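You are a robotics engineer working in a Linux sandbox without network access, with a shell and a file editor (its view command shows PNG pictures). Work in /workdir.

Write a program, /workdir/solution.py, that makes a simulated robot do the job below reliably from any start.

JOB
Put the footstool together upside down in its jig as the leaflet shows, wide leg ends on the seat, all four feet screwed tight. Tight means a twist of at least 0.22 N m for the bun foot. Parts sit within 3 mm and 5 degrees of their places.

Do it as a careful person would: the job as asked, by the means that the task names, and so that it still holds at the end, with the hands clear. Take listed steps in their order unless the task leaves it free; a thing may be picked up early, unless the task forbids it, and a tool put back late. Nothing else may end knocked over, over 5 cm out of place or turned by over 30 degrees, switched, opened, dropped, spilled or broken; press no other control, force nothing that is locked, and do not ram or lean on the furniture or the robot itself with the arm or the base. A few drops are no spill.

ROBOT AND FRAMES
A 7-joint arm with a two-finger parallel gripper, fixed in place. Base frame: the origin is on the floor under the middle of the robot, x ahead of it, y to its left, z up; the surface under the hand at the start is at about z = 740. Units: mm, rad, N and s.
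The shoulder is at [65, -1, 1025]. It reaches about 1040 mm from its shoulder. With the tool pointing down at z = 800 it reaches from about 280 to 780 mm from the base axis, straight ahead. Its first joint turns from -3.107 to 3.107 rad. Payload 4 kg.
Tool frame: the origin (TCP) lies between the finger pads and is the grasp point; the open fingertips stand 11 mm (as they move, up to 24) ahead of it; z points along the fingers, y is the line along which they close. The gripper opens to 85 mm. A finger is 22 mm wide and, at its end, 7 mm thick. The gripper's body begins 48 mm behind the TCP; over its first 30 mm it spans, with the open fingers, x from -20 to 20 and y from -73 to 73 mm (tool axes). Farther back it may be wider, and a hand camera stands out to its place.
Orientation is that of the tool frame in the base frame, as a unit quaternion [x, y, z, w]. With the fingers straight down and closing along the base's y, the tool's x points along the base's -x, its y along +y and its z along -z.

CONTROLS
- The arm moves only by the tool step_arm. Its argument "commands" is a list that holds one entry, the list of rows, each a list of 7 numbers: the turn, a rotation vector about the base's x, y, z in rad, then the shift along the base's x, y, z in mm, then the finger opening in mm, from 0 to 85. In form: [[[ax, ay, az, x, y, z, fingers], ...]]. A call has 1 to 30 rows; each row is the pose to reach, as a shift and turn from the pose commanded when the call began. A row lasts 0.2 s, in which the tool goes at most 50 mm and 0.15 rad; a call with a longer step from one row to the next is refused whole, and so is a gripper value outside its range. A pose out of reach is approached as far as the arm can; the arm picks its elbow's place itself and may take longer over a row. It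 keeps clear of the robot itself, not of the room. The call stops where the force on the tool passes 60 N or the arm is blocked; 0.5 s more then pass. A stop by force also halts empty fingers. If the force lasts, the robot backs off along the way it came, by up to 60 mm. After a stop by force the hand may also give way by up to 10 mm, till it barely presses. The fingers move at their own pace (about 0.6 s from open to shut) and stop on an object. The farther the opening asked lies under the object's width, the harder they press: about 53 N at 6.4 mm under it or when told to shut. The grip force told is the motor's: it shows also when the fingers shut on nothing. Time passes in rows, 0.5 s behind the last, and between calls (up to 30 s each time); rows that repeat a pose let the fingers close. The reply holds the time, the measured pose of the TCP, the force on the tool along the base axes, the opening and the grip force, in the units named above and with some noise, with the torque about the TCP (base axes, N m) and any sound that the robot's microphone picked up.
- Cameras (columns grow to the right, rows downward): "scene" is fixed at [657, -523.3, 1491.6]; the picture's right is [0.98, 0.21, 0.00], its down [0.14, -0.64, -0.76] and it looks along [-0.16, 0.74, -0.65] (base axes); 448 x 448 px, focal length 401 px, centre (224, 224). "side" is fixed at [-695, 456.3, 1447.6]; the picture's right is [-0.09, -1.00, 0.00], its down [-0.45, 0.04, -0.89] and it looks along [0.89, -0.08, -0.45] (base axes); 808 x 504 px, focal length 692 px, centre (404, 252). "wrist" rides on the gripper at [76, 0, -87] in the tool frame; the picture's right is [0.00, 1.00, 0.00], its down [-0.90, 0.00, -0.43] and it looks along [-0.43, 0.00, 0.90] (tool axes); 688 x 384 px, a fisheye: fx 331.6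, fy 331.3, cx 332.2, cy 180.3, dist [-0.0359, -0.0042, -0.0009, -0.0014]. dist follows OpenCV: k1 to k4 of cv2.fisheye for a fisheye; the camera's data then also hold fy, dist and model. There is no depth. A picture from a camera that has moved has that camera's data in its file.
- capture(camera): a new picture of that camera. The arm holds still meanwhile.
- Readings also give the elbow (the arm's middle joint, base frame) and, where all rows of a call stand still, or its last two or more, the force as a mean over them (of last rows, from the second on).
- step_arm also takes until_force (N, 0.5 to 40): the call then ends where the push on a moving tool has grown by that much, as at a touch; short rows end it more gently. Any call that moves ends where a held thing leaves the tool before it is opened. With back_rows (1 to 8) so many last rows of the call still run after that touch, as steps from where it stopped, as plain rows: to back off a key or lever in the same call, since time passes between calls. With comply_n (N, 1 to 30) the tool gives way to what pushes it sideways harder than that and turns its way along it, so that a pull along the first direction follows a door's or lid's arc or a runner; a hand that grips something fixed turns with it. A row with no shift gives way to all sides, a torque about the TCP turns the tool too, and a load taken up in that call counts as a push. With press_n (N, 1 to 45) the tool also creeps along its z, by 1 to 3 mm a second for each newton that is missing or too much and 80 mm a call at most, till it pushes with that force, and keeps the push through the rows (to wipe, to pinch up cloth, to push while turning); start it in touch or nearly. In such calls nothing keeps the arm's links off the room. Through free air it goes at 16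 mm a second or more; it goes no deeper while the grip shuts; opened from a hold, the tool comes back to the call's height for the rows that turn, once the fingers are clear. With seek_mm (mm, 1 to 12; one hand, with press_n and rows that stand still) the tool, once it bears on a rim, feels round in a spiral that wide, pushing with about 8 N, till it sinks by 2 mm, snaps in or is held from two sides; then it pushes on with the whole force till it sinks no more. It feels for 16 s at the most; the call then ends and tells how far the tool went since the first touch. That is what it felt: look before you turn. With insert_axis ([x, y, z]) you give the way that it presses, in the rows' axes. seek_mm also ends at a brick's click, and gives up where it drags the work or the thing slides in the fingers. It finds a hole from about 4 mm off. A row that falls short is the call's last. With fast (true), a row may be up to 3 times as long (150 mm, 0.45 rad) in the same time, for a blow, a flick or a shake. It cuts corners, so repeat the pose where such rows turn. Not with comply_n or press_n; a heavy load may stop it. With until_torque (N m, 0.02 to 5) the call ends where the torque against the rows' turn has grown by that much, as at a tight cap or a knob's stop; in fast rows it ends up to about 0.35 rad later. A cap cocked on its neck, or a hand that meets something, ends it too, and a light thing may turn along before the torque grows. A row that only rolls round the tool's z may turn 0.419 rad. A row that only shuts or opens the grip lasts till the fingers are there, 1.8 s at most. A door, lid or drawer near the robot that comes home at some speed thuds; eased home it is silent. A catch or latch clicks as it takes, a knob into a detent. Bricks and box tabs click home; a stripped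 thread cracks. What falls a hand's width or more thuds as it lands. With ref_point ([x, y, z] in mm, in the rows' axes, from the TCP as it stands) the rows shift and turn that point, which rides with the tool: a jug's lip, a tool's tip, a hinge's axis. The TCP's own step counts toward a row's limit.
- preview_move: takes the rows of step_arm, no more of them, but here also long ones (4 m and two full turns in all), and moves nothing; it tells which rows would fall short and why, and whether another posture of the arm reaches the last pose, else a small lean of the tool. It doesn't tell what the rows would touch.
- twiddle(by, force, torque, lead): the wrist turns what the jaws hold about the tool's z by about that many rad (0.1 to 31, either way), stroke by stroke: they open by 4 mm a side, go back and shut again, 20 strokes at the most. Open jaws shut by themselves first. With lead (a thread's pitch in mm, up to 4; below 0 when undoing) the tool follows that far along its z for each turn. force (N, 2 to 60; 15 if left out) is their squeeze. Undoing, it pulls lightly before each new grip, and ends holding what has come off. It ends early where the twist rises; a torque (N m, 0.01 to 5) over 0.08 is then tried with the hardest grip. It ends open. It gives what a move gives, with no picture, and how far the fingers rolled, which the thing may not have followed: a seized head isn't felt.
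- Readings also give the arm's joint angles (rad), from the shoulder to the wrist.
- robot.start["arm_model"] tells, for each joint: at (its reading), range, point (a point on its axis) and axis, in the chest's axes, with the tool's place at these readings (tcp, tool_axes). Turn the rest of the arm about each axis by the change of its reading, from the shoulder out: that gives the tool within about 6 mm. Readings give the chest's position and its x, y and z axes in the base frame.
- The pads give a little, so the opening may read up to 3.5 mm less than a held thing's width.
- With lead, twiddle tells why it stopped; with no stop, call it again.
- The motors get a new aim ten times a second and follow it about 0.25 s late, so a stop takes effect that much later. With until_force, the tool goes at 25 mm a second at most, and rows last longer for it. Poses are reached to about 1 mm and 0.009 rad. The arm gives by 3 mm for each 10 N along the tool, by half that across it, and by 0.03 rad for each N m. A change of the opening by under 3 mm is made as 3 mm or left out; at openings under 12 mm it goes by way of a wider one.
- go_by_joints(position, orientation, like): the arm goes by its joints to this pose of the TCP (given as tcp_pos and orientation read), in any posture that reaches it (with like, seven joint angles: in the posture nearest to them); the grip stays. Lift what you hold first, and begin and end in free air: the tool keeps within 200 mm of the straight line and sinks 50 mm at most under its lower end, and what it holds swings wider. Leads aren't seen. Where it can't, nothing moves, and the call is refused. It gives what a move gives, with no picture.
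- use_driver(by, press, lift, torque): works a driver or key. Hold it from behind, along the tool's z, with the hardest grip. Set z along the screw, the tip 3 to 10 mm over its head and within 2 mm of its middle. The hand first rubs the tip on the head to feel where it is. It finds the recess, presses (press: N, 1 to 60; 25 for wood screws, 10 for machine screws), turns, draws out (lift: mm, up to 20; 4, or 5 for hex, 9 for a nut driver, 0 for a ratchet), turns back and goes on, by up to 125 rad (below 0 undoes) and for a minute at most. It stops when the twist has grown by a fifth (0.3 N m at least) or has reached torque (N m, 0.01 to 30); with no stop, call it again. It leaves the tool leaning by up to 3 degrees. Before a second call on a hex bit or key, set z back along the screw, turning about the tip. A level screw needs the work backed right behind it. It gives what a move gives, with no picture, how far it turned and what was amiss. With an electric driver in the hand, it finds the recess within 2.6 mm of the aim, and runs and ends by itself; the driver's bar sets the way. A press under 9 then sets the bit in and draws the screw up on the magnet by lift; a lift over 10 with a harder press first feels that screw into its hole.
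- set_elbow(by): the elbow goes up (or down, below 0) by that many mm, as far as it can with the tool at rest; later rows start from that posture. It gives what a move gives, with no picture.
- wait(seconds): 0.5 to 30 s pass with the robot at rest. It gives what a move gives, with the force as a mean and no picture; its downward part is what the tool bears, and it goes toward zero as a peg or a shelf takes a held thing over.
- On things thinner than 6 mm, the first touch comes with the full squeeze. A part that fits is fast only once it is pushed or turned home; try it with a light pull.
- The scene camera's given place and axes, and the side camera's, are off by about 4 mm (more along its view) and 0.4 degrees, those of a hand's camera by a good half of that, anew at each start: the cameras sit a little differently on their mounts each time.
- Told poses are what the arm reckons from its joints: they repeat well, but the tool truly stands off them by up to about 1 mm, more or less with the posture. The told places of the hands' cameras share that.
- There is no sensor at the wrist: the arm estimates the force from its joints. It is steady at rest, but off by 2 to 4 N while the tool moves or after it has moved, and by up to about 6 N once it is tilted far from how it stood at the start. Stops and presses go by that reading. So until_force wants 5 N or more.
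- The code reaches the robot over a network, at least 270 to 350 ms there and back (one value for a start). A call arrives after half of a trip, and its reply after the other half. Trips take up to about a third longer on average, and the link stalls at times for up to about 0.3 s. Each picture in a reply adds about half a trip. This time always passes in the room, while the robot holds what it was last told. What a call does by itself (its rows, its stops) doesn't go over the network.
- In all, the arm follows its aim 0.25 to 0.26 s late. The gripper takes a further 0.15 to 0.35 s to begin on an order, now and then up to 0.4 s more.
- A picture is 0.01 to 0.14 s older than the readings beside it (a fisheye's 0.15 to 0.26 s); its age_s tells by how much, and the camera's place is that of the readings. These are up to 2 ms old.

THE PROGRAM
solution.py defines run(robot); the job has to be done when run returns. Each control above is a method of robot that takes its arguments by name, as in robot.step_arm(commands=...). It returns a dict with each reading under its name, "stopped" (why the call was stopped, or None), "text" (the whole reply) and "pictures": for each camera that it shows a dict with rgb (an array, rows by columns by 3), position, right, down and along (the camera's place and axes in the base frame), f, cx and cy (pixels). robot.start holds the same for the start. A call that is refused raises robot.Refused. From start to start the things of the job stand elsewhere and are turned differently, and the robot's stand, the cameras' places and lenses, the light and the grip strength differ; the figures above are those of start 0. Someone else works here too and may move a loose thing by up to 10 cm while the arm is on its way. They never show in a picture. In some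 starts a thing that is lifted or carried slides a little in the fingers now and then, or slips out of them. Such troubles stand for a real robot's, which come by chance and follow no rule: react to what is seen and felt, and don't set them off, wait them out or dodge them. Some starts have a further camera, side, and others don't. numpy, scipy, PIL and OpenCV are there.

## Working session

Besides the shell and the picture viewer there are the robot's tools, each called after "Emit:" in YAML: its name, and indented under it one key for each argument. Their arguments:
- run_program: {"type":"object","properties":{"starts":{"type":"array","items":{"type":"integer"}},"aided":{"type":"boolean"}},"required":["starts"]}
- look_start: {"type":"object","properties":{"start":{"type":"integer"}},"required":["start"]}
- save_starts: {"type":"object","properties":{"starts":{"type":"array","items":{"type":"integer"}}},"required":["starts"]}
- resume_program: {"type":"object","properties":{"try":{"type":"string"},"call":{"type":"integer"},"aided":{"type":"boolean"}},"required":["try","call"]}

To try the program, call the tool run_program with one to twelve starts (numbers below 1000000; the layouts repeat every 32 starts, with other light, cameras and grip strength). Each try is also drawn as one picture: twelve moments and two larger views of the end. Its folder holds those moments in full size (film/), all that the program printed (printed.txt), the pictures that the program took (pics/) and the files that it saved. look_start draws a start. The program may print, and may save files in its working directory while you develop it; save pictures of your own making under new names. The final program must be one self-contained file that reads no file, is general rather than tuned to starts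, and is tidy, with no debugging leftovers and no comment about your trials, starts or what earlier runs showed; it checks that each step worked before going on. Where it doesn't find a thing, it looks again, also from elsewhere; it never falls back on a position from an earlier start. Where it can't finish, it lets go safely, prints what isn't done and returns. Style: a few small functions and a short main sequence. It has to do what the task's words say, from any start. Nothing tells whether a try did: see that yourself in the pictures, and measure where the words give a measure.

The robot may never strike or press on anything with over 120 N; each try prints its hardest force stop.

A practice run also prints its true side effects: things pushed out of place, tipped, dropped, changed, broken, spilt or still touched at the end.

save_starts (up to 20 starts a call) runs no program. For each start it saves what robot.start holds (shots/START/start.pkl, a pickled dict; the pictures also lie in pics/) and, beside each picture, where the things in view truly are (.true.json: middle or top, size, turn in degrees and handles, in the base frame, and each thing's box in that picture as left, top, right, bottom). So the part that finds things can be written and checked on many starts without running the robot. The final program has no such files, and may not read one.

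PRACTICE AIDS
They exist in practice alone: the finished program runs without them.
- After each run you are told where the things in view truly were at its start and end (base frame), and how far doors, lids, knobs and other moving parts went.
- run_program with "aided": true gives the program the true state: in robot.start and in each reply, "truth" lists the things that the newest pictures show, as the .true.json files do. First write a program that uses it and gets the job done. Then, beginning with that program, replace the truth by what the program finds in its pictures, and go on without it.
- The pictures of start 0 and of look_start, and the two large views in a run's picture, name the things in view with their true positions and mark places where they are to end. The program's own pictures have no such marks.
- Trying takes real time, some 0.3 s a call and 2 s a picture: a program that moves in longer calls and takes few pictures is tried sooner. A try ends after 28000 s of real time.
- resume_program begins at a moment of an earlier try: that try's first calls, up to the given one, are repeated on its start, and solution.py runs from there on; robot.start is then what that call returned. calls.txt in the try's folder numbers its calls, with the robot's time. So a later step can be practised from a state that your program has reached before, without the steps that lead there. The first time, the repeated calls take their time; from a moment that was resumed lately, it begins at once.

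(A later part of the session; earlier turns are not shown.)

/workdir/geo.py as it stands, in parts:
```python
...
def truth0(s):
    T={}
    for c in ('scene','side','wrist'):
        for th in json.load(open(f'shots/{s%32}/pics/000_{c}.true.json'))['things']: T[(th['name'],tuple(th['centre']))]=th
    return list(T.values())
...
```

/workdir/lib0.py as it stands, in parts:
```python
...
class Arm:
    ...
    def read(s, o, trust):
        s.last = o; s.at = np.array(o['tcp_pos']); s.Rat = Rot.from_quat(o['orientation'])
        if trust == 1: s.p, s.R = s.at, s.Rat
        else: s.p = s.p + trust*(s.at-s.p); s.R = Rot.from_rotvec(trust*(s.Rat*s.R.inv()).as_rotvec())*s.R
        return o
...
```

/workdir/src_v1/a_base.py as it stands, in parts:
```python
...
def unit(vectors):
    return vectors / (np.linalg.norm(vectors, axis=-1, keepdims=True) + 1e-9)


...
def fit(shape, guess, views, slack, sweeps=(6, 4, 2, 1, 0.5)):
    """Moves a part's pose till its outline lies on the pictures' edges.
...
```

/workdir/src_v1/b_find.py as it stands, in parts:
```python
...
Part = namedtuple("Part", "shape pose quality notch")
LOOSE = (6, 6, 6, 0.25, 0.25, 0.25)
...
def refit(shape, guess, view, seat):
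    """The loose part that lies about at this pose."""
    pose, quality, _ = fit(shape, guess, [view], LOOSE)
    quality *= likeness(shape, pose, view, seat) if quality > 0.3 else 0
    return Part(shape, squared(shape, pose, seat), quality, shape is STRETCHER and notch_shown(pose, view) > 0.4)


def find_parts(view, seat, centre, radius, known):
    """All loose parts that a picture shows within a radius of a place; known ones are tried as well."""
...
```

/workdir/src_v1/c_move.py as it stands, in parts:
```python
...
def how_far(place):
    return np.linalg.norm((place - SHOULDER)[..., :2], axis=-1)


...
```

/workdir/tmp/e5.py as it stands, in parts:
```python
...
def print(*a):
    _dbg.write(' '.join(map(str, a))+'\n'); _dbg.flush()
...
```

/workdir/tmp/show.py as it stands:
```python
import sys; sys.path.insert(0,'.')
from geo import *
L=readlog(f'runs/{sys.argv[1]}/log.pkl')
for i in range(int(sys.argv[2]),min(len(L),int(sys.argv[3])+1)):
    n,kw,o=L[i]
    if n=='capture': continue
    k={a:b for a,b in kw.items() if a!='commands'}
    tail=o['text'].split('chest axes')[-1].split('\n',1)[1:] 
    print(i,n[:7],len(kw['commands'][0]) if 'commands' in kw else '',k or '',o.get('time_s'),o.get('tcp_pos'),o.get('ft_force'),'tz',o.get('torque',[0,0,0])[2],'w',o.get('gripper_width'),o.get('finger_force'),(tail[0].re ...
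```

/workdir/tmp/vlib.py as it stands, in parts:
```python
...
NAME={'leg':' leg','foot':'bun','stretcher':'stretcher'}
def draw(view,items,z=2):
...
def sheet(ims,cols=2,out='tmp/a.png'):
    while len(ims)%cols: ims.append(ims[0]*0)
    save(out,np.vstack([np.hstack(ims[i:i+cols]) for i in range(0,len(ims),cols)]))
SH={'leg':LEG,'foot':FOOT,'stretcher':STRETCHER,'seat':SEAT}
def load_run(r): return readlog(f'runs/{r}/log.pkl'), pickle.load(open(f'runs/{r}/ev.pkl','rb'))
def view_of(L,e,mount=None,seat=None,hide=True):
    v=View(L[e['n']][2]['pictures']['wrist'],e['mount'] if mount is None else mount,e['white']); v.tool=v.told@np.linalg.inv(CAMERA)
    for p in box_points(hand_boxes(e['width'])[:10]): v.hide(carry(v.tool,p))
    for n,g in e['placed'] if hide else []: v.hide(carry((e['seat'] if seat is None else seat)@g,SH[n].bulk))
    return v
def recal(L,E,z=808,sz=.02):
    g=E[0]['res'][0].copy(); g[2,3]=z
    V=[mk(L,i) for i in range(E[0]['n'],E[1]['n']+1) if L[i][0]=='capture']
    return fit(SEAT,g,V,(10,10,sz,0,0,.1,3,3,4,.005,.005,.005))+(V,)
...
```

```bash
cd /workdir && sed -n '/^\[66 /,/^\[150 /p' runs/011_start6/dbg.txt | cut -c1-200 | grep -v "stop: stopped in row .*: the force"; python3 tmp/show.py 011_start6 78 100 150 | cut -c1-250
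```

```text
[66 t122] slide_home [78. 78. 55.] -> True (0.0s)
[68 t124]       fit leg [486.5 344.3 869.1] moved [0.1 0.4 1.5] [ 0.    0.01 -0.  ] q0.74 
[68 t124] seen_at leg -> True (0.1s)
[68 t124] install leg -> True (2.7s)
[70 t126] find_parts [486.29 233.68 812.57] ->  (1.2s)
[72 t130] find_parts [486.29 233.68 812.57] ->  (0.9s)
[74 t133] find_parts [486.29 233.68 812.57] -> leg[437. 603. 762.] up-0.08 q0.96 (1.2s)
[74 t133] plan_grasp leg[437. 603. 762.] up-0.08 q0.96 -> lean 0.60 roll -0.15 pitch 2.25 z -52 open 61 (0.1s)
[76 t138] find_parts [486.29 233.68 812.57] -> leg[436. 602. 761.] up-0.08 q0.97 (0.7s)
[76 t138] plan_grasp leg[436. 602. 761.] up-0.08 q0.97 -> lean 0.30 roll -0.15 pitch 1.95 z -50 open 61 (0.0s)
[78 t140]       fit leg [436.  602.6 761.5] moved [-0.9 -0.1  0.4] [ 0.   -0.01 -0.  ] q0.90 
[80 t143]       fit leg [436.  602.4 761.5] moved [-0.9 -0.3  0.2] [-0.01  0.   -0.  ] q0.88 
[82 t146]       fit leg [435.4 602.2 762.1] moved [-1.1 -0.  -0.8] [ 0.01 -0.08 -0.  ] q0.89 [-0.2  0.   0. ]
[82 t146] close_in leg[436. 602. 761.] up-0.08 q0.97 -> True (0.1s)
[82 t146] pick leg[437. 603. 762.] up-0.08 q0.96 -> True (1.1s)
[86 t159] park  -> True (0.2s)
[86 t159] plan_grasp leg[331. 460. 771.] up-0.05 q1.00 -> lean 0.57 roll 2.57 pitch 1.05 z 53 open 54 (0.0s)
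[88 t163] find_parts [486.29 233.68 812.57] -> leg[322. 467. 773.] up-0.08 q0.82 (1.0s)
[88 t163] plan_grasp leg[322. 467. 773.] up-0.08 q0.82 -> lean 0.60 roll 2.56 pitch 1.05 z 53 open 54 (0.0s)
[90 t165]       fit leg [322.2 466.4 774.2] moved [-1.1  0.2  0.1] [-0. -0. -0.] q0.92 
[92 t169]       fit leg [322.3 466.2 773.4] moved [-0.2  0.4  0.2] [-0. -0. -0.] q0.87 
[94 t171]       fit leg [320.9 465.6 773.8] moved [-0.5  0.   1.1] [-0.   -0.01  0.  ] q0.97 [0.1 0.  0. ]
[94 t171] close_in leg[322. 467. 773.] up-0.08 q0.82 -> True (0.2s)
[94 t171] pick leg[331. 460. 771.] up-0.05 q1.00 -> True (1.3s)
[95 t174]    stop: stopped in row 4: the held thing left the tool; the commanded pose is  [275.2, 438.9, 923.7] [-0.5, 1.8, -1.1]
[95 t174] park UPSET the part slipped out
[99 t184] recover  -> None (0.0s)
[101 t185] find_parts [486.29 233.68 812.57] -> leg[296. 456. 774.] up-0.08 q0.87 (1.4s)
[101 t185] plan_grasp leg[296. 456. 774.] up-0.08 q0.87 -> lean 0.75 roll -0.65 pitch -0.90 z 56 open 54 (0.0s)
[103 t190] find_parts [486.29 233.68 812.57] -> leg[295. 457. 770.] up-0.10 q0.84 (0.9s)
[103 t190] plan_grasp leg[295. 457. 770.] up-0.10 q0.84 -> lean 0.77 roll -0.56 pitch -0.90 z -40 open 61 (0.0s)
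[105 t194] find_parts [486.29 233.68 812.57] ->  (0.3s)
[105 t194] pick leg[296. 456. 774.] up-0.08 q0.87 -> False (1.3s)
[107 t198] find_parts [486.29 233.68 812.57] -> leg[297. 455. 774.] up-0.12 q0.86 (1.3s)
[107 t198] plan_grasp leg[297. 455. 774.] up-0.12 q0.86 -> lean 0.49 roll -0.63 pitch -1.20 z 51 open 54 (0.0s)
[109 t202] find_parts [486.29 233.68 812.57] -> leg[295. 457. 774.] up-0.09 q0.89 (0.7s)
[109 t202] plan_grasp leg[295. 457. 774.] up-0.09 q0.89 -> lean 0.61 roll -0.66 pitch -1.05 z 53 open 54 (0.0s)
[111 t205]       fit leg [294.  456.1 772.5] moved [1.  0.3 0.8] [-0.    0.01  0.  ] q0.94 
[113 t208]       fit leg [293.8 456.3 774. ] moved [-0.4  0.   0.8] [-0.01  0.    0.  ] q0.85 
[115 t210]       fit leg [293.8 456.9 773.9] moved [ 0.1 -0.  -0.6] [-0.02  0.01  0.  ] q0.87 [-0.3  0.   0. ]
[115 t210] close_in leg[295. 457. 774.] up-0.09 q0.89 -> True (0.2s)
[115 t210] pick leg[297. 455. 774.] up-0.12 q0.86 -> True (0.9s)
[119 t222] park  -> True (0.1s)
[119 t222] plan_grasp leg[219. 461. 812.] up1.00 q1.00 -> lean 0.00 roll -0.79 pitch 0.00 z 49 open 54 (0.0s)
[121 t225] find_parts [486.29 233.68 812.57] -> leg[214. 461. 812.] up1.00 q0.95 (0.6s)
[121 t225] plan_grasp leg[214. 461. 812.] up1.00 q0.95 -> lean 0.00 roll -0.52 pitch 0.00 z 49 open 54 (0.0s)
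[123 t228]       fit leg [214.8 461.1 811.2] moved [ 0.2 -0.5 -0.4] [-0.  0. -0.] q0.94 
[125 t231]       fit leg [214.9 461.4 811. ] moved [ 0.5 -0.6 -0.6] [-0. -0.  0.] q0.93 
[127 t233]       fit leg [214.2 460.9 810.7] moved [-0.2  0.   0. ] [-0.   -0.01  0.  ] q0.90 [0.1 0.  0. ]
[127 t233] close_in leg[214. 461. 812.] up1.00 q0.95 -> True (0.1s)
[127 t233] pick leg[219. 461. 812.] up1.00 q1.00 -> True (0.8s)
[129 t238]       fit leg [ 374.7  234.2 1020.5] moved [-0.2  0.  -0.5] [ 0. -0. -0.] q0.94 [0.1 0.  0. ]
[129 t238]       fit seat [486.3 232.8 812.9] moved [-0.6 -0.6  0.4] [ 0.  0. -0.] q0.94 
[133 t242]       fit leg [ 374.8  233.3 1007.1] moved [-0.2  0.   0.3] [ 0.    0.01 -0.  ] q0.91 [0.2 0.  0. ]
[135 t243]       fit leg [ 375.5  233.9 1019.7] moved [ 0.1  0.  -0. ] [-0. -0. -0.] q0.96 [0.1 0.  0. ]
[135 t243]       fit seat [486.5 232.5 813.1] moved [-0.1 -0.4  0.2] [ 0.  0. -0.] q0.93 
[138 t246]       fit leg [376.1 233.6 997.2] moved [0.3 0.  0.3] [ 0. -0.  0.] q0.90 [0.2 0.  0. ]
[138 t246] onto_rods [-78.  78.  55.] -> True (0.4s)
[140 t254] slide_home [-78.  78.  55.] -> True (0.0s)
[142 t256]       fit leg [376.5 233.7 868.1] moved [0.6 0.1 0. ] [0. 0. 0.] q0.80 
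[142 t256] seen_at leg -> True (0.1s)
[142 t256] install leg -> True (12.6s)
[144 t259] find_parts [486.51 232.48 813.09] -> stretcher[664.  44. 765.] up1.00 q0.80; stretcher[616.  89. 762.] up0.99 q0.73; foot[757. -80. 776.] up1.00 q0.97; foot[ 674. -182.  771.] up1.00 q0.95;
[144 t259] plan_grasp stretcher[664.  44. 765.] up1.00 q0.80 -> lean 0.00 roll 0.66 pitch 0.00 z 18 open 50 (0.0s)
[146 t266] find_parts [486.51 232.48 813.09] -> stretcher[664.  43. 765.] up1.00 q0.90; foot[758. -82. 771.] up1.00 q0.94 (2.5s)
[146 t266] pick stretcher[664.  44. 765.] up1.00 q0.80 -> False (2.6s)
[146 t266] plan_grasp stretcher[616.  89. 762.] up0.99 q0.73 -> None (0.0s)
[148 t272] find_parts [486.51 232.48 813.09] -> stretcher[662.  43. 765.] up1.00 q0.91; stretcher[616.  88. 765.] up1.00 q0.84 N (2.0s)
[148 t272] plan_grasp stretcher[616.  88. 765.] up1.00 q0.84 N -> lean 0.00 roll 0.58 pitch 0.00 z 18 open 50 (0.0s)
[150 t277] find_parts [486.51 232.48 813.09] -> stretcher[618.  89. 765.] up1.00 q0.95 N; stretcher[663.  43. 765.] up1.00 q0.87 (1.6s)
79 step_ar 9 {'until_force': 7} 143.4 [404.6, 565.5, 773.8] [-0.7, 0.6, -1.1] tz -0.02 w 61.2 0.0 
81 step_ar 1  145.7 [404.9, 565.4, 773.9] [-1.9, -0.8, -1.1] tz -0.08 w 37.9 42.1 
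83 step_ar 30  153.1 [360.7, 466.5, 1074.6] [-0.3, -0.8, -1.5] tz -0.27 w 37.9 41.5 
84 step_ar 6  155.1 [372.6, 485.6, 825.3] [-1.5, 0.4, -0.6] tz -0.03 w 37.7 41.5 
85 step_ar 8 {'until_force': 7} 157.5 [372.0, 484.6, 786.0] [-0.7, -0.2, 2.2] tz -0.23 w 37.7 41.0 
86 step_ar 1  159.1 [371.9, 484.5, 786.1] [-0.5, 0.1, 0.9] tz -0.2 w 57.5 0.0 
87 step_ar 12  162.7 [284.5, 433.0, 882.7] [-1.2, 0.9, -0.9] tz -0.09 w 57.5 0.0 
89 step_ar 2  165.4 [275.2, 439.3, 829.2] [-0.9, 0.8, -0.5] tz -0.12 w 53.6 0.0 
91 step_ar 10 {'until_force': 7} 168.6 [275.4, 439.0, 783.8] [-0.5, 0.4, 0.0] tz 0.06 w 53.6 0.0 
93 step_ar 1  171.3 [275.4, 439.0, 784.1] [-0.4, 0.3, -0.1] tz 0.06 w 29.3 41.8 
95 step_ar 29  173.5 [275.2, 438.9, 923.7] [-0.5, 1.8, -1.1] tz -0.11 w 0.0 32.2 stopped in row 4: the held thing left the tool; the commanded pose is now the measured one
96 step_ar 1  175.0 [275.3, 439.0, 923.7] [0.0, 1.1, -1.7] tz -0.13 w 20.0 0.1 
97 step_ar 19  179.6 [275.4, 438.8, 1109.8] [-0.2, 1.7, -0.7] tz -0.21 w 20.0 0.1 
98 step_ar 1  180.6 [275.4, 438.8, 1109.8] [0.0, 1.4, -0.5] tz -0.2 w 20.0 0.1 
99 go_by_j  {'position': [275.3, 439.00000000000006, 1110.0], 'orientation': [0.8486249380633687, 0.5289950042268299, 3.239160193456639e-17, 5.196329070379626e-17], 'like': [-1.1148317276899604, 0.3, 0, 1.3, 0, 1.5, 0]} 183.8 [274.9, 439.0, 1109.9] [
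100 step_ar 2  185.2 [274.1, 444.8, 1055.1] [-0.6, 0.2, 0.4] tz -0.01 w 20.0 0.0 
```

```bash
cd /workdir && cat > tmp/g2.py <<'E'
exec(open('tmp/vlib.py').read())
ims=[]; cache={}
for a in sys.argv[1:]:
    r,n=a.split(':'); n=int(n)
    if r not in cache: L,E=load_run(r); cache={r:(L,E,recal(L,E))}
    L,E,(seat,q,m,_)=cache[r]
    e=[e for e in E if e['n']==n and e['by']=='find_parts'][0]; v=view_of(L,e,m,seat)
    P=find_parts(v,seat,e['centre'],e['radius'],[Part(SH[k[0]],*k[1:]) for k in e['known']])
    print(a,[(p.shape.name,p.pose[:3,3].round(),round(p.pose[2,2],2),round(p.quality,2)) for p in P],'known',[(k[0],k[1][:3,3].round(),round(refit(SH[k[0]],k[1],v,seat).quality,2),round(fit(SH[k[0]],k[1],[v],LOOSE)[1],2)) for k in e['known']])
    ims.append(draw(v,[p[:3] for p in P],1))
sheet(ims)
E
python3 tmp/g2.py 011_start6:70 011_start6:72 011_start6:105 011_start6:146 011_start23:93 011_start0:403 011_start0:412 011_start23:273 | sed 's/np.float64//g; s/array//g'
```

```text
011_start6:70 [('foot', ([ 96., 288., 760.]), (0.67), (0.56))] known [('foot', ([ 96., 285., 762.]), (0.56), (1.0))]
011_start6:72 [] known []
011_start6:105 [('leg', ([296., 459., 767.]), (-0.1), (0.58))] known [('leg', ([295., 457., 770.]), (0.58), (0.58))]
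011_start6:146 [('stretcher', ([664.,  43., 760.]), (1.0), (0.9)), ('stretcher', ([663., 132., 760.]), (1.0), (0.61)), ('foot', ([758., -82., 766.]), (1.0), (0.93))] known [('stretcher', ([664.,  44., 765.]), (0.9), (0.91)), ('stretcher', ([616.,  89., 762.]), (0.43), (0.76))]
011_start23:93 [('stretcher', ([770.,  80., 760.]), (1.0), (0.95)), ('stretcher', ([724., 126., 760.]), (1.0), (0.89)), ('foot', ([860.,  -4., 766.]), (1.0), (0.95))] known [('stretcher', ([771.,  80., 763.]), (0.95), (0.97)), ('stretcher', ([723., 125., 762.]), (0.55), (0.87)), ('foot', ([860.,  -3., 769.]), (0.94), (1.0))]
011_start0:403 [] known [('foot', ([899., 201., 757.]), (0.52), (0.99))]
011_start0:412 [] known [('foot', ([898., 200., 758.]), (0.32), (0.98))]
011_start23:273 [('foot', ([984.,  80., 760.]), (1.0), (0.95))] known [('foot', ([985.,  78., 768.]), (0.94), (0.96))]
```

View /workdir/tmp/a.png

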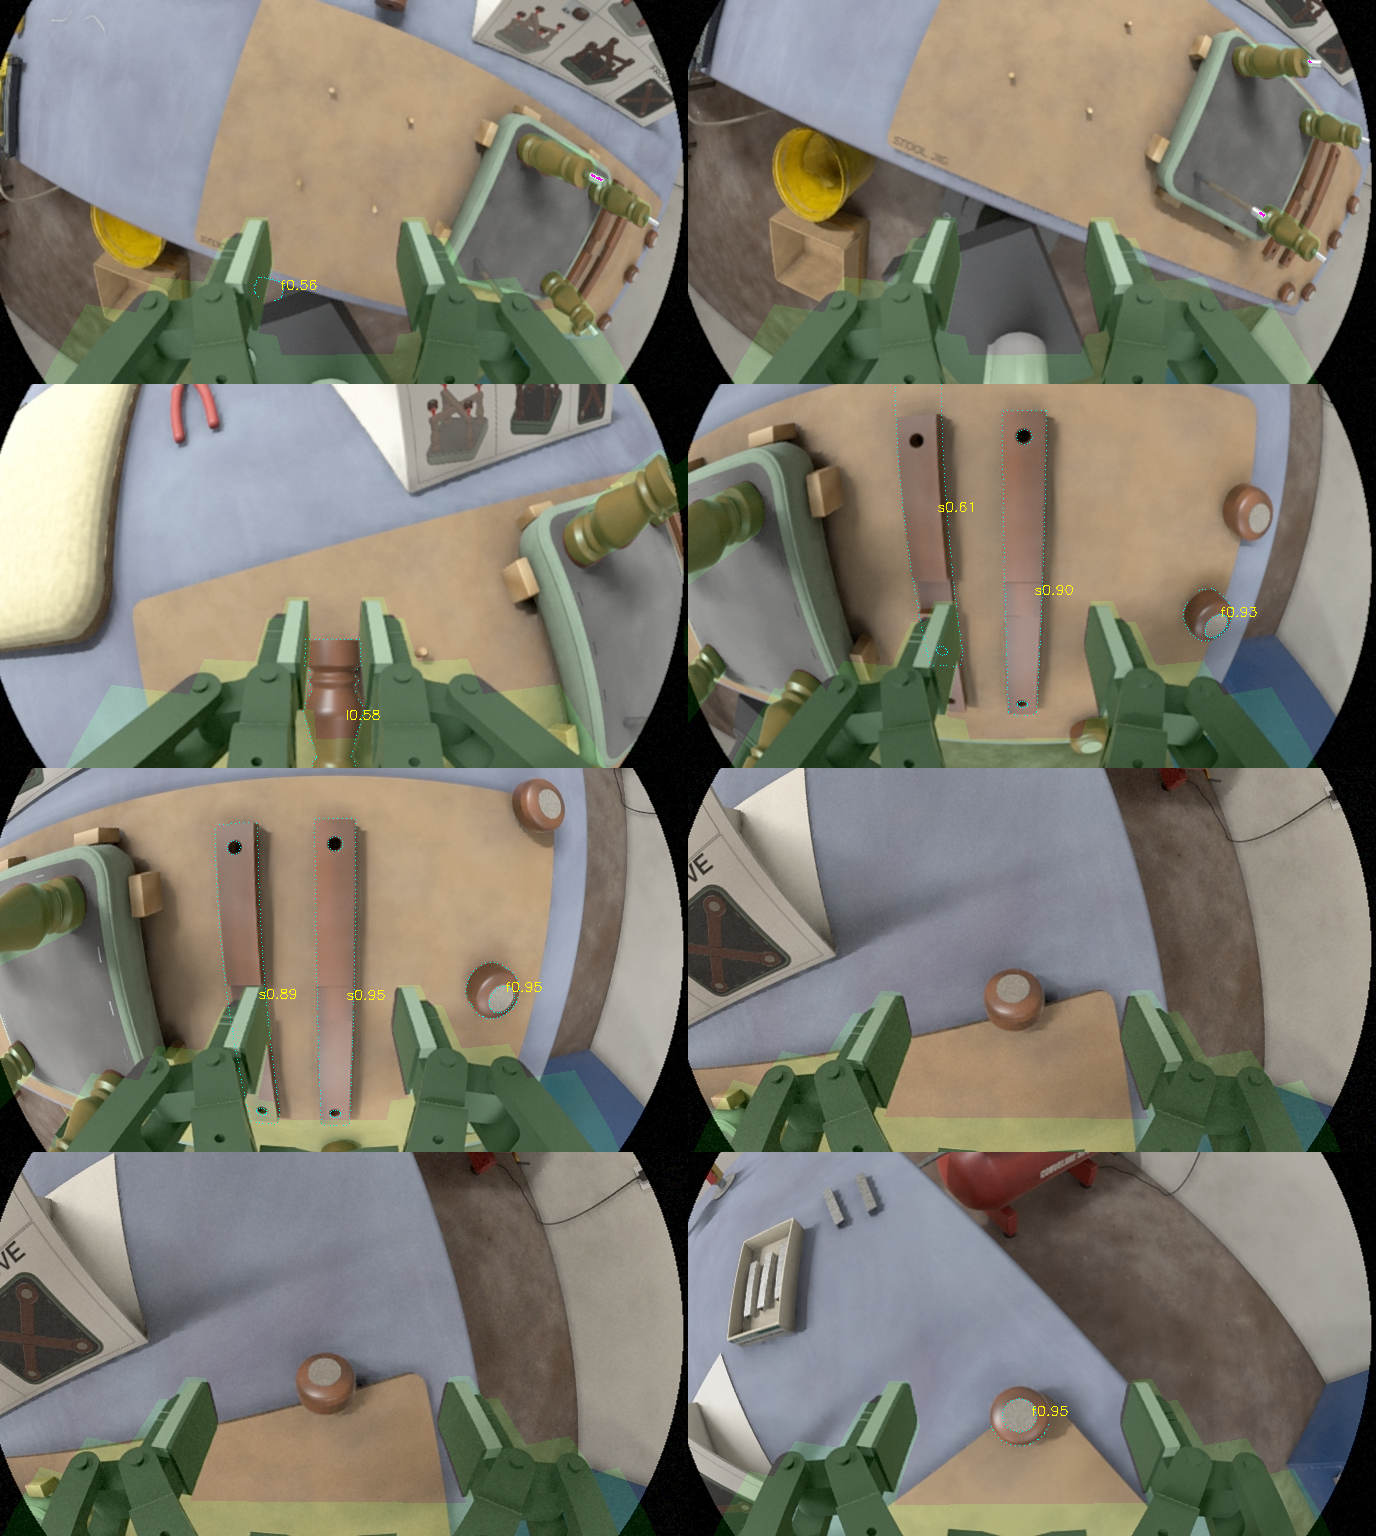

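```bash
cd /workdir && cat > tmp/g3.py <<'E'
exec(open('tmp/vlib.py').read())
rows=[]
for r in sys.argv[1:]:
    L,E=load_run(r); seat,q,m,V=recal(L,E); T=truth0(int(r.split('start')[1]))
    for e in E:
        if e['by']!='find_parts': continue
        v=view_of(L,e,m,seat)
        for n,P,q,_ in e['res']:
            t=min((t for t in T if NAME[n] in t['name']),key=lambda t:np.linalg.norm(t['centre']-P[:3,3])); c=np.array(t['centre'])
            if np.linalg.norm(c-P[:3,3])>15: continue
            p,q,_=fit(SH[n],P,[v],LOOSE); ray=unit(c-v.eye[:3,3]); d=p[:3,3]-c
            rows.append((n,r[9:],e['n'],np.linalg.norm(c-v.eye[:3,3]),d@ray,np.linalg.norm(d-ray*(d@ray)),how_far(v.tool[:3,3]),q))
for n in ('leg','stretcher','foot'):
    for lo,hi in ((0,270),(270,360),(360,700)):
        A=np.array([x[3:] for x in rows if x[0]==n and lo<x[3]<=hi])
        if len(A): print(n,lo,len(A),'along mean/sd',A[:,1].mean().round(1),A[:,1].std().round(1),'across',np.percentile(A[:,2],[50,90,100]).round(1))
for x in rows:
    if x[0]=='foot' and x[3]<270: print(x[1:3],np.round(x[3:],1))
E
python3 tmp/g3.py 011_start{0,1,2,6,9,23}
```

```text
leg 0 37 along mean/sd -0.4 1.5 across [1.2 2.  2.9]
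leg 270 19 along mean/sd -1.4 2.0 across [1.  1.7 2. ]
leg 360 11 along mean/sd -0.7 1.1 across [1.4 3.4 3.7]
stretcher 0 26 along mean/sd 0.1 1.3 across [1.3 2.5 3.3]
stretcher 360 11 along mean/sd 1.5 1.4 across [2.  2.6 3.5]
foot 0 47 along mean/sd 1.3 2.1 across [1.5 3.3 4.2]
foot 270 4 along mean/sd 2.2 2.2 across [2.6 3.2 3.4]
foot 360 28 along mean/sd -1.4 4.5 across [1.6 4.8 5.8]
('0', 127) [214.    1.7   0.9 646.8   1. ]
('0', 127) [222.7  -0.1   2.4 646.8   0.9]
('0', 190) [212.7  -0.1   1.8 738.9   1. ]
('0', 291) [213.7   3.9   1.7 520.    0.9]
('0', 441) [217.6   4.9   4.  850.6   1. ]
('1', 87) [269.8   1.1   3.5 556.9   0.6]
('1', 89) [232.5   0.9   1.5 487.9   1. ]
('1', 110) [236.2  -0.    1.1 584.9   1. ]
('1', 128) [212.2  -1.4   0.8 569.9   1. ]
('1', 128) [234.6   0.    1.1 569.9   1. ]
('1', 128) [199.3   0.9   0.6 569.9   0.9]
('1', 128) [254.6   0.7   4.2 569.9   0.8]
('1', 182) [255.    0.6   0.7 633.6   1. ]
('1', 182) [261.9  -0.3   0.3 633.6   1. ]
('1', 182) [212.1   1.8   0.5 633.6   0.9]
('1', 233) [212.5   2.2   0.5 536.2   0.9]
('1', 305) [211.6   1.6   0.6 665.1   0.9]
('2', 127) [216.1   1.4   1.9 670.7   1. ]
('2', 127) [227.9  -1.2   1.1 670.7   0.9]
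('2', 174) [225.5   1.8   0.5 833.7   1. ]
('2', 208) [216.5   1.2   1.5 704.9   1. ]
('2', 251) [212.7   2.1   1.6 549.9   0.9]
('6', 184) [214.5  -2.3   1.6 546.4   1. ]
('6', 184) [211.2  -1.3   1.9 546.4   1. ]
('6', 217) [244.1   1.1   1.  641.7   0.9]
('6', 217) [211.3   2.    2.3 641.7   0.9]
('6', 250) [220.6  -0.4   1.  703.1   0.9]
('6', 250) [210.8   1.6   2.  703.1   0.9]
('6', 307) [223.1   1.6   1.5 769.6   1. ]
('9', 123) [218.   -0.2   0.6 431.6   0.9]
('9', 123) [252.1   2.2   2.3 431.6   1. ]
('9', 162) [212.    1.9   0.9 591.6   0.9]
('9', 196) [164.4   1.4   1.4 357.2   0.8]
('9', 198) [211.8   1.7   1.  351.    0.9]
('9', 233) [212.7   1.4   0.6 668.9   0.9]
('23', 93) [265.2   0.3   2.2 746.4   1. ]
('23', 113) [263.7  -1.    1.6 745.6   1. ]
('23', 130) [218.2   1.    1.7 583.6   1. ]
('23', 130) [236.2  -1.1   1.2 583.6   1. ]
('23', 172) [208.    1.3   2.6 709.1   1. ]
('23', 172) [229.7   0.2   1.8 709.1   0.9]
('23', 210) [219.7   1.9   2.4 797.4   1. ]
('23', 210) [243.8   0.5   0.9 797.4   1. ]
('23', 273) [226.3   6.3   3.4 918.3   0.9]
('23', 282) [226.2   6.9   3.1 917.7   1. ]
('23', 291) [226.    9.3   3.9 918.1   1. ]
('23', 295) [225.9   0.8   3.3 917.9   1. ]
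```

```bash
cd /workdir && ls && wc -l src/*.py && cat src/a_base.py && cat build.sh
```

```text
build.sh
geo.py
lib0.py
pics
runs
shots
solution.py
src
src_v1
start0
tmp
  293 src/a_base.py
  141 src/b_find.py
  186 src/c_move.py
  508 src/d_bench.py
   60 src/z_debug.py
 1188 total
"""Assembles the footstool upside down in its jig: four legs, two stretchers, four screwed-on feet.

Poses are 4x4 matrices in the base frame (mm). The seat's frame has x away from the robot, y to
its left and z up from the cloth. Parts are found by fitting their outlines to the wrist pictures.
"""
from collections import namedtuple
from contextlib import suppress
from itertools import product

import cv2
import numpy as np
from scipy.spatial.transform import Rotation

UP = np.array([0.0, 0.0, 1.0])
WOOD, DARK, GREEN = range(3)


# ---------------------------------------------------------------- geometry

def frame(place=(0, 0, 0), turn=(0, 0, 0)):
    """Pose from a place and a rotation vector."""
    pose = np.eye(4)
    pose[:3, :3], pose[:3, 3] = cv2.Rodrigues(np.array(turn, float))[0], place
    return pose


def carry(pose, points):
    return np.asarray(points, float) @ pose[:3, :3].T + pose[:3, 3]


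def within(pose, points):
    return (np.asarray(points, float) - pose[:3, 3]) @ pose[:3, :3]


def raised(pose, height):
    return frame(height * UP) @ pose


def turn_between(start, end):
    return Rotation.from_matrix(end[:3, :3] @ start[:3, :3].T).as_rotvec()


def apart(start, end):
    """Distance and angle between two poses."""
    return np.linalg.norm(end[:3, 3] - start[:3, 3]), np.linalg.norm(turn_between(start, end))


def close(start, end, distance, angle=np.inf):
    return all(np.less(apart(start, end), (distance, angle)))


def between(start, end, share):
    pose = frame(turn=share * turn_between(start, end)) @ start
    pose[:3, 3] = start[:3, 3] + share * (end[:3, 3] - start[:3, 3])
    return pose


def unit(vectors):
    return vectors / (np.linalg.norm(vectors, axis=-1, keepdims=True) + 1e-9)


def level(angle):
    return np.stack([np.cos(angle), np.sin(angle), 0 * angle], -1)


def wrap(angle):
    return (angle + np.pi) % (2 * np.pi) - np.pi


def lattice(*axes):
    return np.stack(np.meshgrid(*axes), -1).reshape(-1, len(axes)).astype(float)


def span(low, high, step):
    return np.linspace(low, high, int(np.ceil((high - low) / step)) + 1)


def fourfold(points):
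    return np.vstack([carry(frame(turn=k * np.pi / 2 * UP), points) for k in range(4)])


# ---------------------------------------------------------------- shapes of the parts

class Shape:
    """A part's surface (rows of a point and its normal), the marks on it, and a test for its inside."""

    def __init__(self, name, skin, marks, contains):
        self.name, self.skin, self.marks, self.contains = name, skin, marks, contains
        points = np.vstack([skin[:, :3], skin[:, :3] * (1, 0.2, 1)])
        self.bulk = points[np.unique(np.round(points / 7), axis=0, return_index=True)[1]]


def ring(centre, radius, facing, tone, count=16):
    """A flat circle on a face, with the given tone inside (outside for a negative radius)."""
    spokes = level(np.arange(count) * 2 * np.pi / count)
    return np.column_stack([centre + abs(radius) * spokes, np.sign(radius) * spokes,
                            np.tile([0, 0, facing, tone], (count, 1))])


def turned(name, profile, marks):
    """A part turned about z, from (height, radius) pairs."""
    heights, radii = np.array(profile, float).T
    slopes = np.arctan2(-np.diff(radii), np.diff(heights))
    rows = [(h, r, a) for h, r, before, after
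            in zip(heights, radii, [-1.5, *slopes], [*slopes, 1.5])
            for a in np.arange(before, after, 0.22)]
    rows += [(h, np.interp(h, heights, radii), slope)
             for low, high, slope in zip(heights, heights[1:], slopes)
             for h in span(low, high, 3)[1:-1]]
    skin = []
    for k, (h, r, slope) in enumerate(rows):
        spokes = level((np.arange(40) + 0.38 * k) * np.pi / 20)
        skin.append(np.hstack([r * spokes + h * UP, np.cos(slope) * spokes + np.sin(slope) * UP]))

    def contains(points):
        radius = np.interp(points[..., 2], heights + np.linspace(0.3, -0.3, len(heights)), radii, 0, 0)
        return np.hypot(points[..., 0], points[..., 1]) < radius - 0.4
    return Shape(name, np.vstack(skin), np.vstack(marks), contains)


def bar(name, half, marks):
    """A box along x with the given half sizes."""
    skin = []
    for along, a, b in ((0, 1, 2), (1, 2, 0), (2, 0, 1)):
        stations = span(-half[along], half[along], 3)[1:-1]
        for station, angle in product(stations, np.arange(0.08, 2 * np.pi, np.pi / 20)):
            row = np.zeros(6)
            row[[3 + a, 3 + b]] = np.cos(angle), np.sin(angle)
            row[:3] = np.sign(row[3:]) * half
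            row[along] = station
            skin.append(row)
    return Shape(name, np.array(skin), np.vstack(marks),
                 lambda points: (abs(points) < np.array(half) - 0.3).all(-1))


def cloth_edge(half=106.0, corner=20.0):
    """The line between the seat's dark cloth and its green rim."""
    straight = half - corner
    side = [(half, y, 0, -1, 0, 0) for y in span(-straight, straight, 5)]
    side += [(*(corner * way + [straight, straight, 0]), *-way) for way in level(span(0.2, 1.4, 0.3))]
    edge = fourfold(np.reshape(side, (-1, 3))).reshape(-1, 6)
    return Shape("seat", np.zeros((0, 6)), np.column_stack([edge, np.tile([0, 0, 1, GREEN], (len(edge), 1))]),
                 lambda points: points[..., 2] < -1e9)


LEG = turned("leg", [(-55, 18.3), (-37.5, 18.5), (-32, 13.3), (-27.5, 16.6), (-22.5, 13.3), (-9, 19.4),
                     (-6, 19.7), (-3, 19.3), (26, 11.8), (30, 12.3), (33.5, 15), (38.5, 11.9),
                     (42.5, 14.8), (55, 14.8)],
             [ring(55 * UP, 4.4, 1, DARK), ring(-55 * UP, 4.4, -1, DARK)])
FOOT = turned("foot", [(-14, 19), (-12, 20.1), (-1, 20.8), (3, 20.8), (7, 19.7), (10.5, 17), (13, 12.5)],
              [ring(14 * UP, -11, 1, WOOD, 32), ring(-14 * UP, 4.4, -1, DARK)])
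STRETCHER = bar("stretcher", (125.5, 12.7, 8),
                [ring((x, 0, 8 * side), 4.5, side, DARK) for x in (-109.5, 109.5) for side in (-1, 1)])
SEAT = cloth_edge()

SEAT_HEIGHT, ROD, ROD_TIP = 808.0, 78.0, 140.0
JIG = np.vstack([fourfold(lattice([116], span(-116, 116, 8), [0, -18, -36])),           # the seat's rim
                 fourfold(lattice([129], [-87, -76, -64, -53, 53, 64, 76, 87], [-26, -41])),  # fences
                 fourfold(lattice([ROD], [ROD], span(0, ROD_TIP, 7))),                   # rods
                 lattice([-70, 50], [220, 320], [-41, -49])])                            # pegs


# ---------------------------------------------------------------- pictures

class View:
    """A picture, the pose of its camera, and maps of how wooden, dark and green it is."""

    def __init__(self, picture, mount=np.eye(4), white=1.0):
        self.lens = picture
        u, _, vt = np.linalg.svd(np.array([picture["right"], picture["down"], picture["along"]]).T)
        self.told = frame(picture["position"])
        self.told[:3, :3] = u @ vt
        self.eye = self.told @ mount
        self.rgb = cv2.GaussianBlur((picture["rgb"] / white).astype(np.float32), (0, 0), 0.7)
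        self.hidden = np.zeros(self.rgb.shape[:2], np.float32)
        logs = np.log(self.rgb + 8)
        red, blue, light = logs[..., 0] - logs[..., 1], logs[..., 2] - logs[..., 1], logs.mean(2)
        self.board = np.clip(1.6 - np.hypot(red - 0.2, blue + 0.28) / 0.13, 0, 1)
        self.table = cv2.erode(np.uint8((blue > 0.05) & (blue - red > 0.13) & (light > 3.5)), np.ones((3, 3)))
        self.grey = np.clip(1.5 - np.hypot(red, blue) / 0.12, 0, 1) * (abs(light - 4.05) < 0.85)
        warmth = np.minimum(red + 0.68 * blue, red)
        wood = np.clip(np.minimum(warmth - 0.025, 0.42 - warmth) / 0.07, 0, 1)
        green = np.clip((np.minimum(-red, -blue) - 0.02) / 0.07, 0, 1)
        self.tones = np.dstack([wood, -1.5 * light, green])

    def project(self, points, eye=None):
        lens, p = self.lens, within(self.eye if eye is None else eye, points)
        if lens.get("dist") is None:
            scale = 1 / np.maximum(p[..., 2], 1)
        else:
            radius = np.hypot(p[..., 0], p[..., 1]) + 1e-9
            angle = np.minimum(np.arctan2(radius, p[..., 2]), 1.5)
            scale = angle * np.polyval([*lens["dist"][::-1], 1], angle * angle) / radius
        focal = [lens["f"], lens.get("fy") or lens["f"]]
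        return p[..., :2] * scale[..., None] * focal + [lens["cx"], lens["cy"]]

    def wood(self):
        return np.where(self.hidden > 0, np.float32(np.nan), self.tones[..., WOOD])

    def hide(self, points):
        """Leaves out the part of the picture that these points span."""
        hull = cv2.convexHull(self.project(points).round().astype(np.int32))
        cv2.fillConvexPoly(self.hidden, hull, 1)


def sample(image, pixels, border=0):
    """Values of an image at a two-dimensional array of pixel places."""
    return cv2.remap(image, pixels.astype(np.float32), None, cv2.INTER_LINEAR, borderValue=border)


def outline(shape, pose, view):
    """The edges of a part that the camera sees: their points, outward normals and tones."""
    eye = within(pose, view.eye[:3, 3])
    skin, marks = shape.skin, shape.marks
    skin = skin[abs((unit(eye - skin[:, :3]) * skin[:, 3:]).sum(1)) < 0.08]
    steps = np.outer([-1, 1], np.linspace(2, 10.4, 13) ** 2).reshape(-1, 1, 1)
    skin = skin[~shape.contains(skin[:, :3] + steps * unit(eye - skin[:, :3])).any(0)]
    cells = np.floor(view.project(carry(pose, skin[:, :3])) * np.linalg.norm(eye) / view.lens["f"] / 3)
    skin = skin[np.unique(cells @ (1, 1e4), return_index=True)[1]]
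    marks = marks[(unit(eye - marks[:, :3]) * marks[:, 6:9]).sum(1) > 0.3]
    edges = np.vstack([skin, marks[:, :6]])
    return edges[:, :3], edges[:, 3:], np.r_[np.full(len(skin), WOOD), marks[:, 9]].astype(int)


def nearest_edges(view, pixels, normals, tones, reach):
    """For each outline pixel, the distance along its normal to a fitting edge, and its strength."""
    steps = np.arange(-reach - 3, reach + 3.1, 0.5)
    lines = pixels[:, None] + steps[:, None] * normals[:, None]
    rgb, rows = sample(view.rgb, lines), np.arange(len(pixels))
    tone = cv2.blur(sample(view.tones, lines)[rows, :, tones], (3, 1))
    change = np.linalg.norm(rgb[:, 7:-3] - rgb[:, 3:-7], axis=2)[:, 1:-1]
    change /= cv2.blur(rgb.mean(2), (13, 1))[:, 6:-6] + 15
    contrast = np.clip(tone[:, 1:-11] - tone[:, 11:-1], 0, 0.6) / 0.6
    merit = np.sqrt(change) * contrast * np.exp(-0.5 * (steps[6:-6] / reach) ** 2)
    best = merit.argmax(1)
    near = abs(np.arange(change.shape[1]) - best[:, None]) <= 3
    weights = near * (change / (change * near + 1e-6).max(1, keepdims=True)) ** 4 + 1e-9
    distance = (weights * steps[6:-6]).sum(1) / weights.sum(1)
    return distance, contrast[rows, best] * np.clip(change[rows, best] / 0.12, 0, 1)


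def rarity(outward):
    """Weights that let the few edge points of one direction count beside the many of another."""
    weights = (outward @ outward.T > 0.9).sum(1) ** -0.5
    return weights / weights.sum()


def match(shape, pose, view, eye, reach):
    """Pairs the outline's visible points with edges: (points, normals, offsets, strengths, weights)."""
    points, outward, tones = outline(shape, pose, view)
    pixels = view.project(carry(pose, points), eye)
    normals = unit(view.project(carry(pose, points + 0.2 * outward), eye) - pixels)
    seen = sample(view.hidden, (pixels + 2 * normals)[None], 1)[0] < 0.1 if len(points) else np.zeros(0, bool)
    if not seen.any():
        return points[seen], normals[seen], *np.zeros((3, 0))
    distance, strength = nearest_edges(view, pixels[seen], normals[seen], tones[seen], reach)
    return points[seen], normals[seen], (pixels * normals).sum(1)[seen] + distance, strength, rarity(outward)[seen]


def fit(shape, guess, views, slack, sweeps=(6, 4, 2, 1, 0.5)):
    """Moves a part's pose till its outline lies on the pictures' edges.

    slack gives the expected error of the guess: shift and turn in the part's own axes, and
    optionally of the camera on its mount. Returns the pose, the share of the outline that
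    matches, and the camera's correction.
    """
    slack = np.r_[slack, np.zeros(12 - len(slack))]
    free, x = np.flatnonzero(slack), np.zeros(12)

    def poses(values):
        return guess @ frame(values[:3], values[3:6]), frame(values[6:9], values[9:])

    def misses(values, matches):
        pose, mount = poses(values)
        return np.concatenate([(view.project(carry(pose, points), view.eye @ mount) * normals).sum(1) - offsets
                               for view, (points, normals, offsets, *_) in zip(views, matches)])

    pixels_per_mm = views[0].lens["f"] / np.linalg.norm(views[0].eye[:3, 3] - guess[:3, 3])
    for reach in np.ceil(np.array(sweeps) * pixels_per_mm + 1):
        pose, mount = poses(x)
        matches = [match(shape, pose, view, view.eye @ mount, reach) for view in views]
        strength, miss = np.concatenate([m[3] for m in matches]), misses(x, matches)
        if len(miss) < 12:
            return guess, 0, mount
        slopes = np.array([misses(x + 1e-3 * slack * np.eye(12)[k], matches) - miss for k in free]).T / 1e-3
        step = np.zeros(len(free))
        for scale in (reach, reach / 2, reach / 3, reach / 4):
            weighted = slopes.T * strength / (1 + ((miss + slopes @ step) / scale) ** 2) ** 2
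            step = -np.linalg.solve(weighted @ slopes + np.eye(len(free)), weighted @ miss + x[free] / slack[free])
        x[free] += step * slack[free]
    weights = np.concatenate([m[4] for m in matches]) / len(views)
    matched = strength * (abs(misses(x, matches)) < 0.7 + 0.4 * pixels_per_mm)
    return poses(x)[0], weights @ matched / max(weights.sum(), 0.4), poses(x)[1]
#!/bin/bash
cd /workdir; cat src/a_base.py src/b_find.py src/c_move.py src/d_bench.py > solution.py
[ "$1" = final ] || cat src/z_debug.py >> solution.py
```

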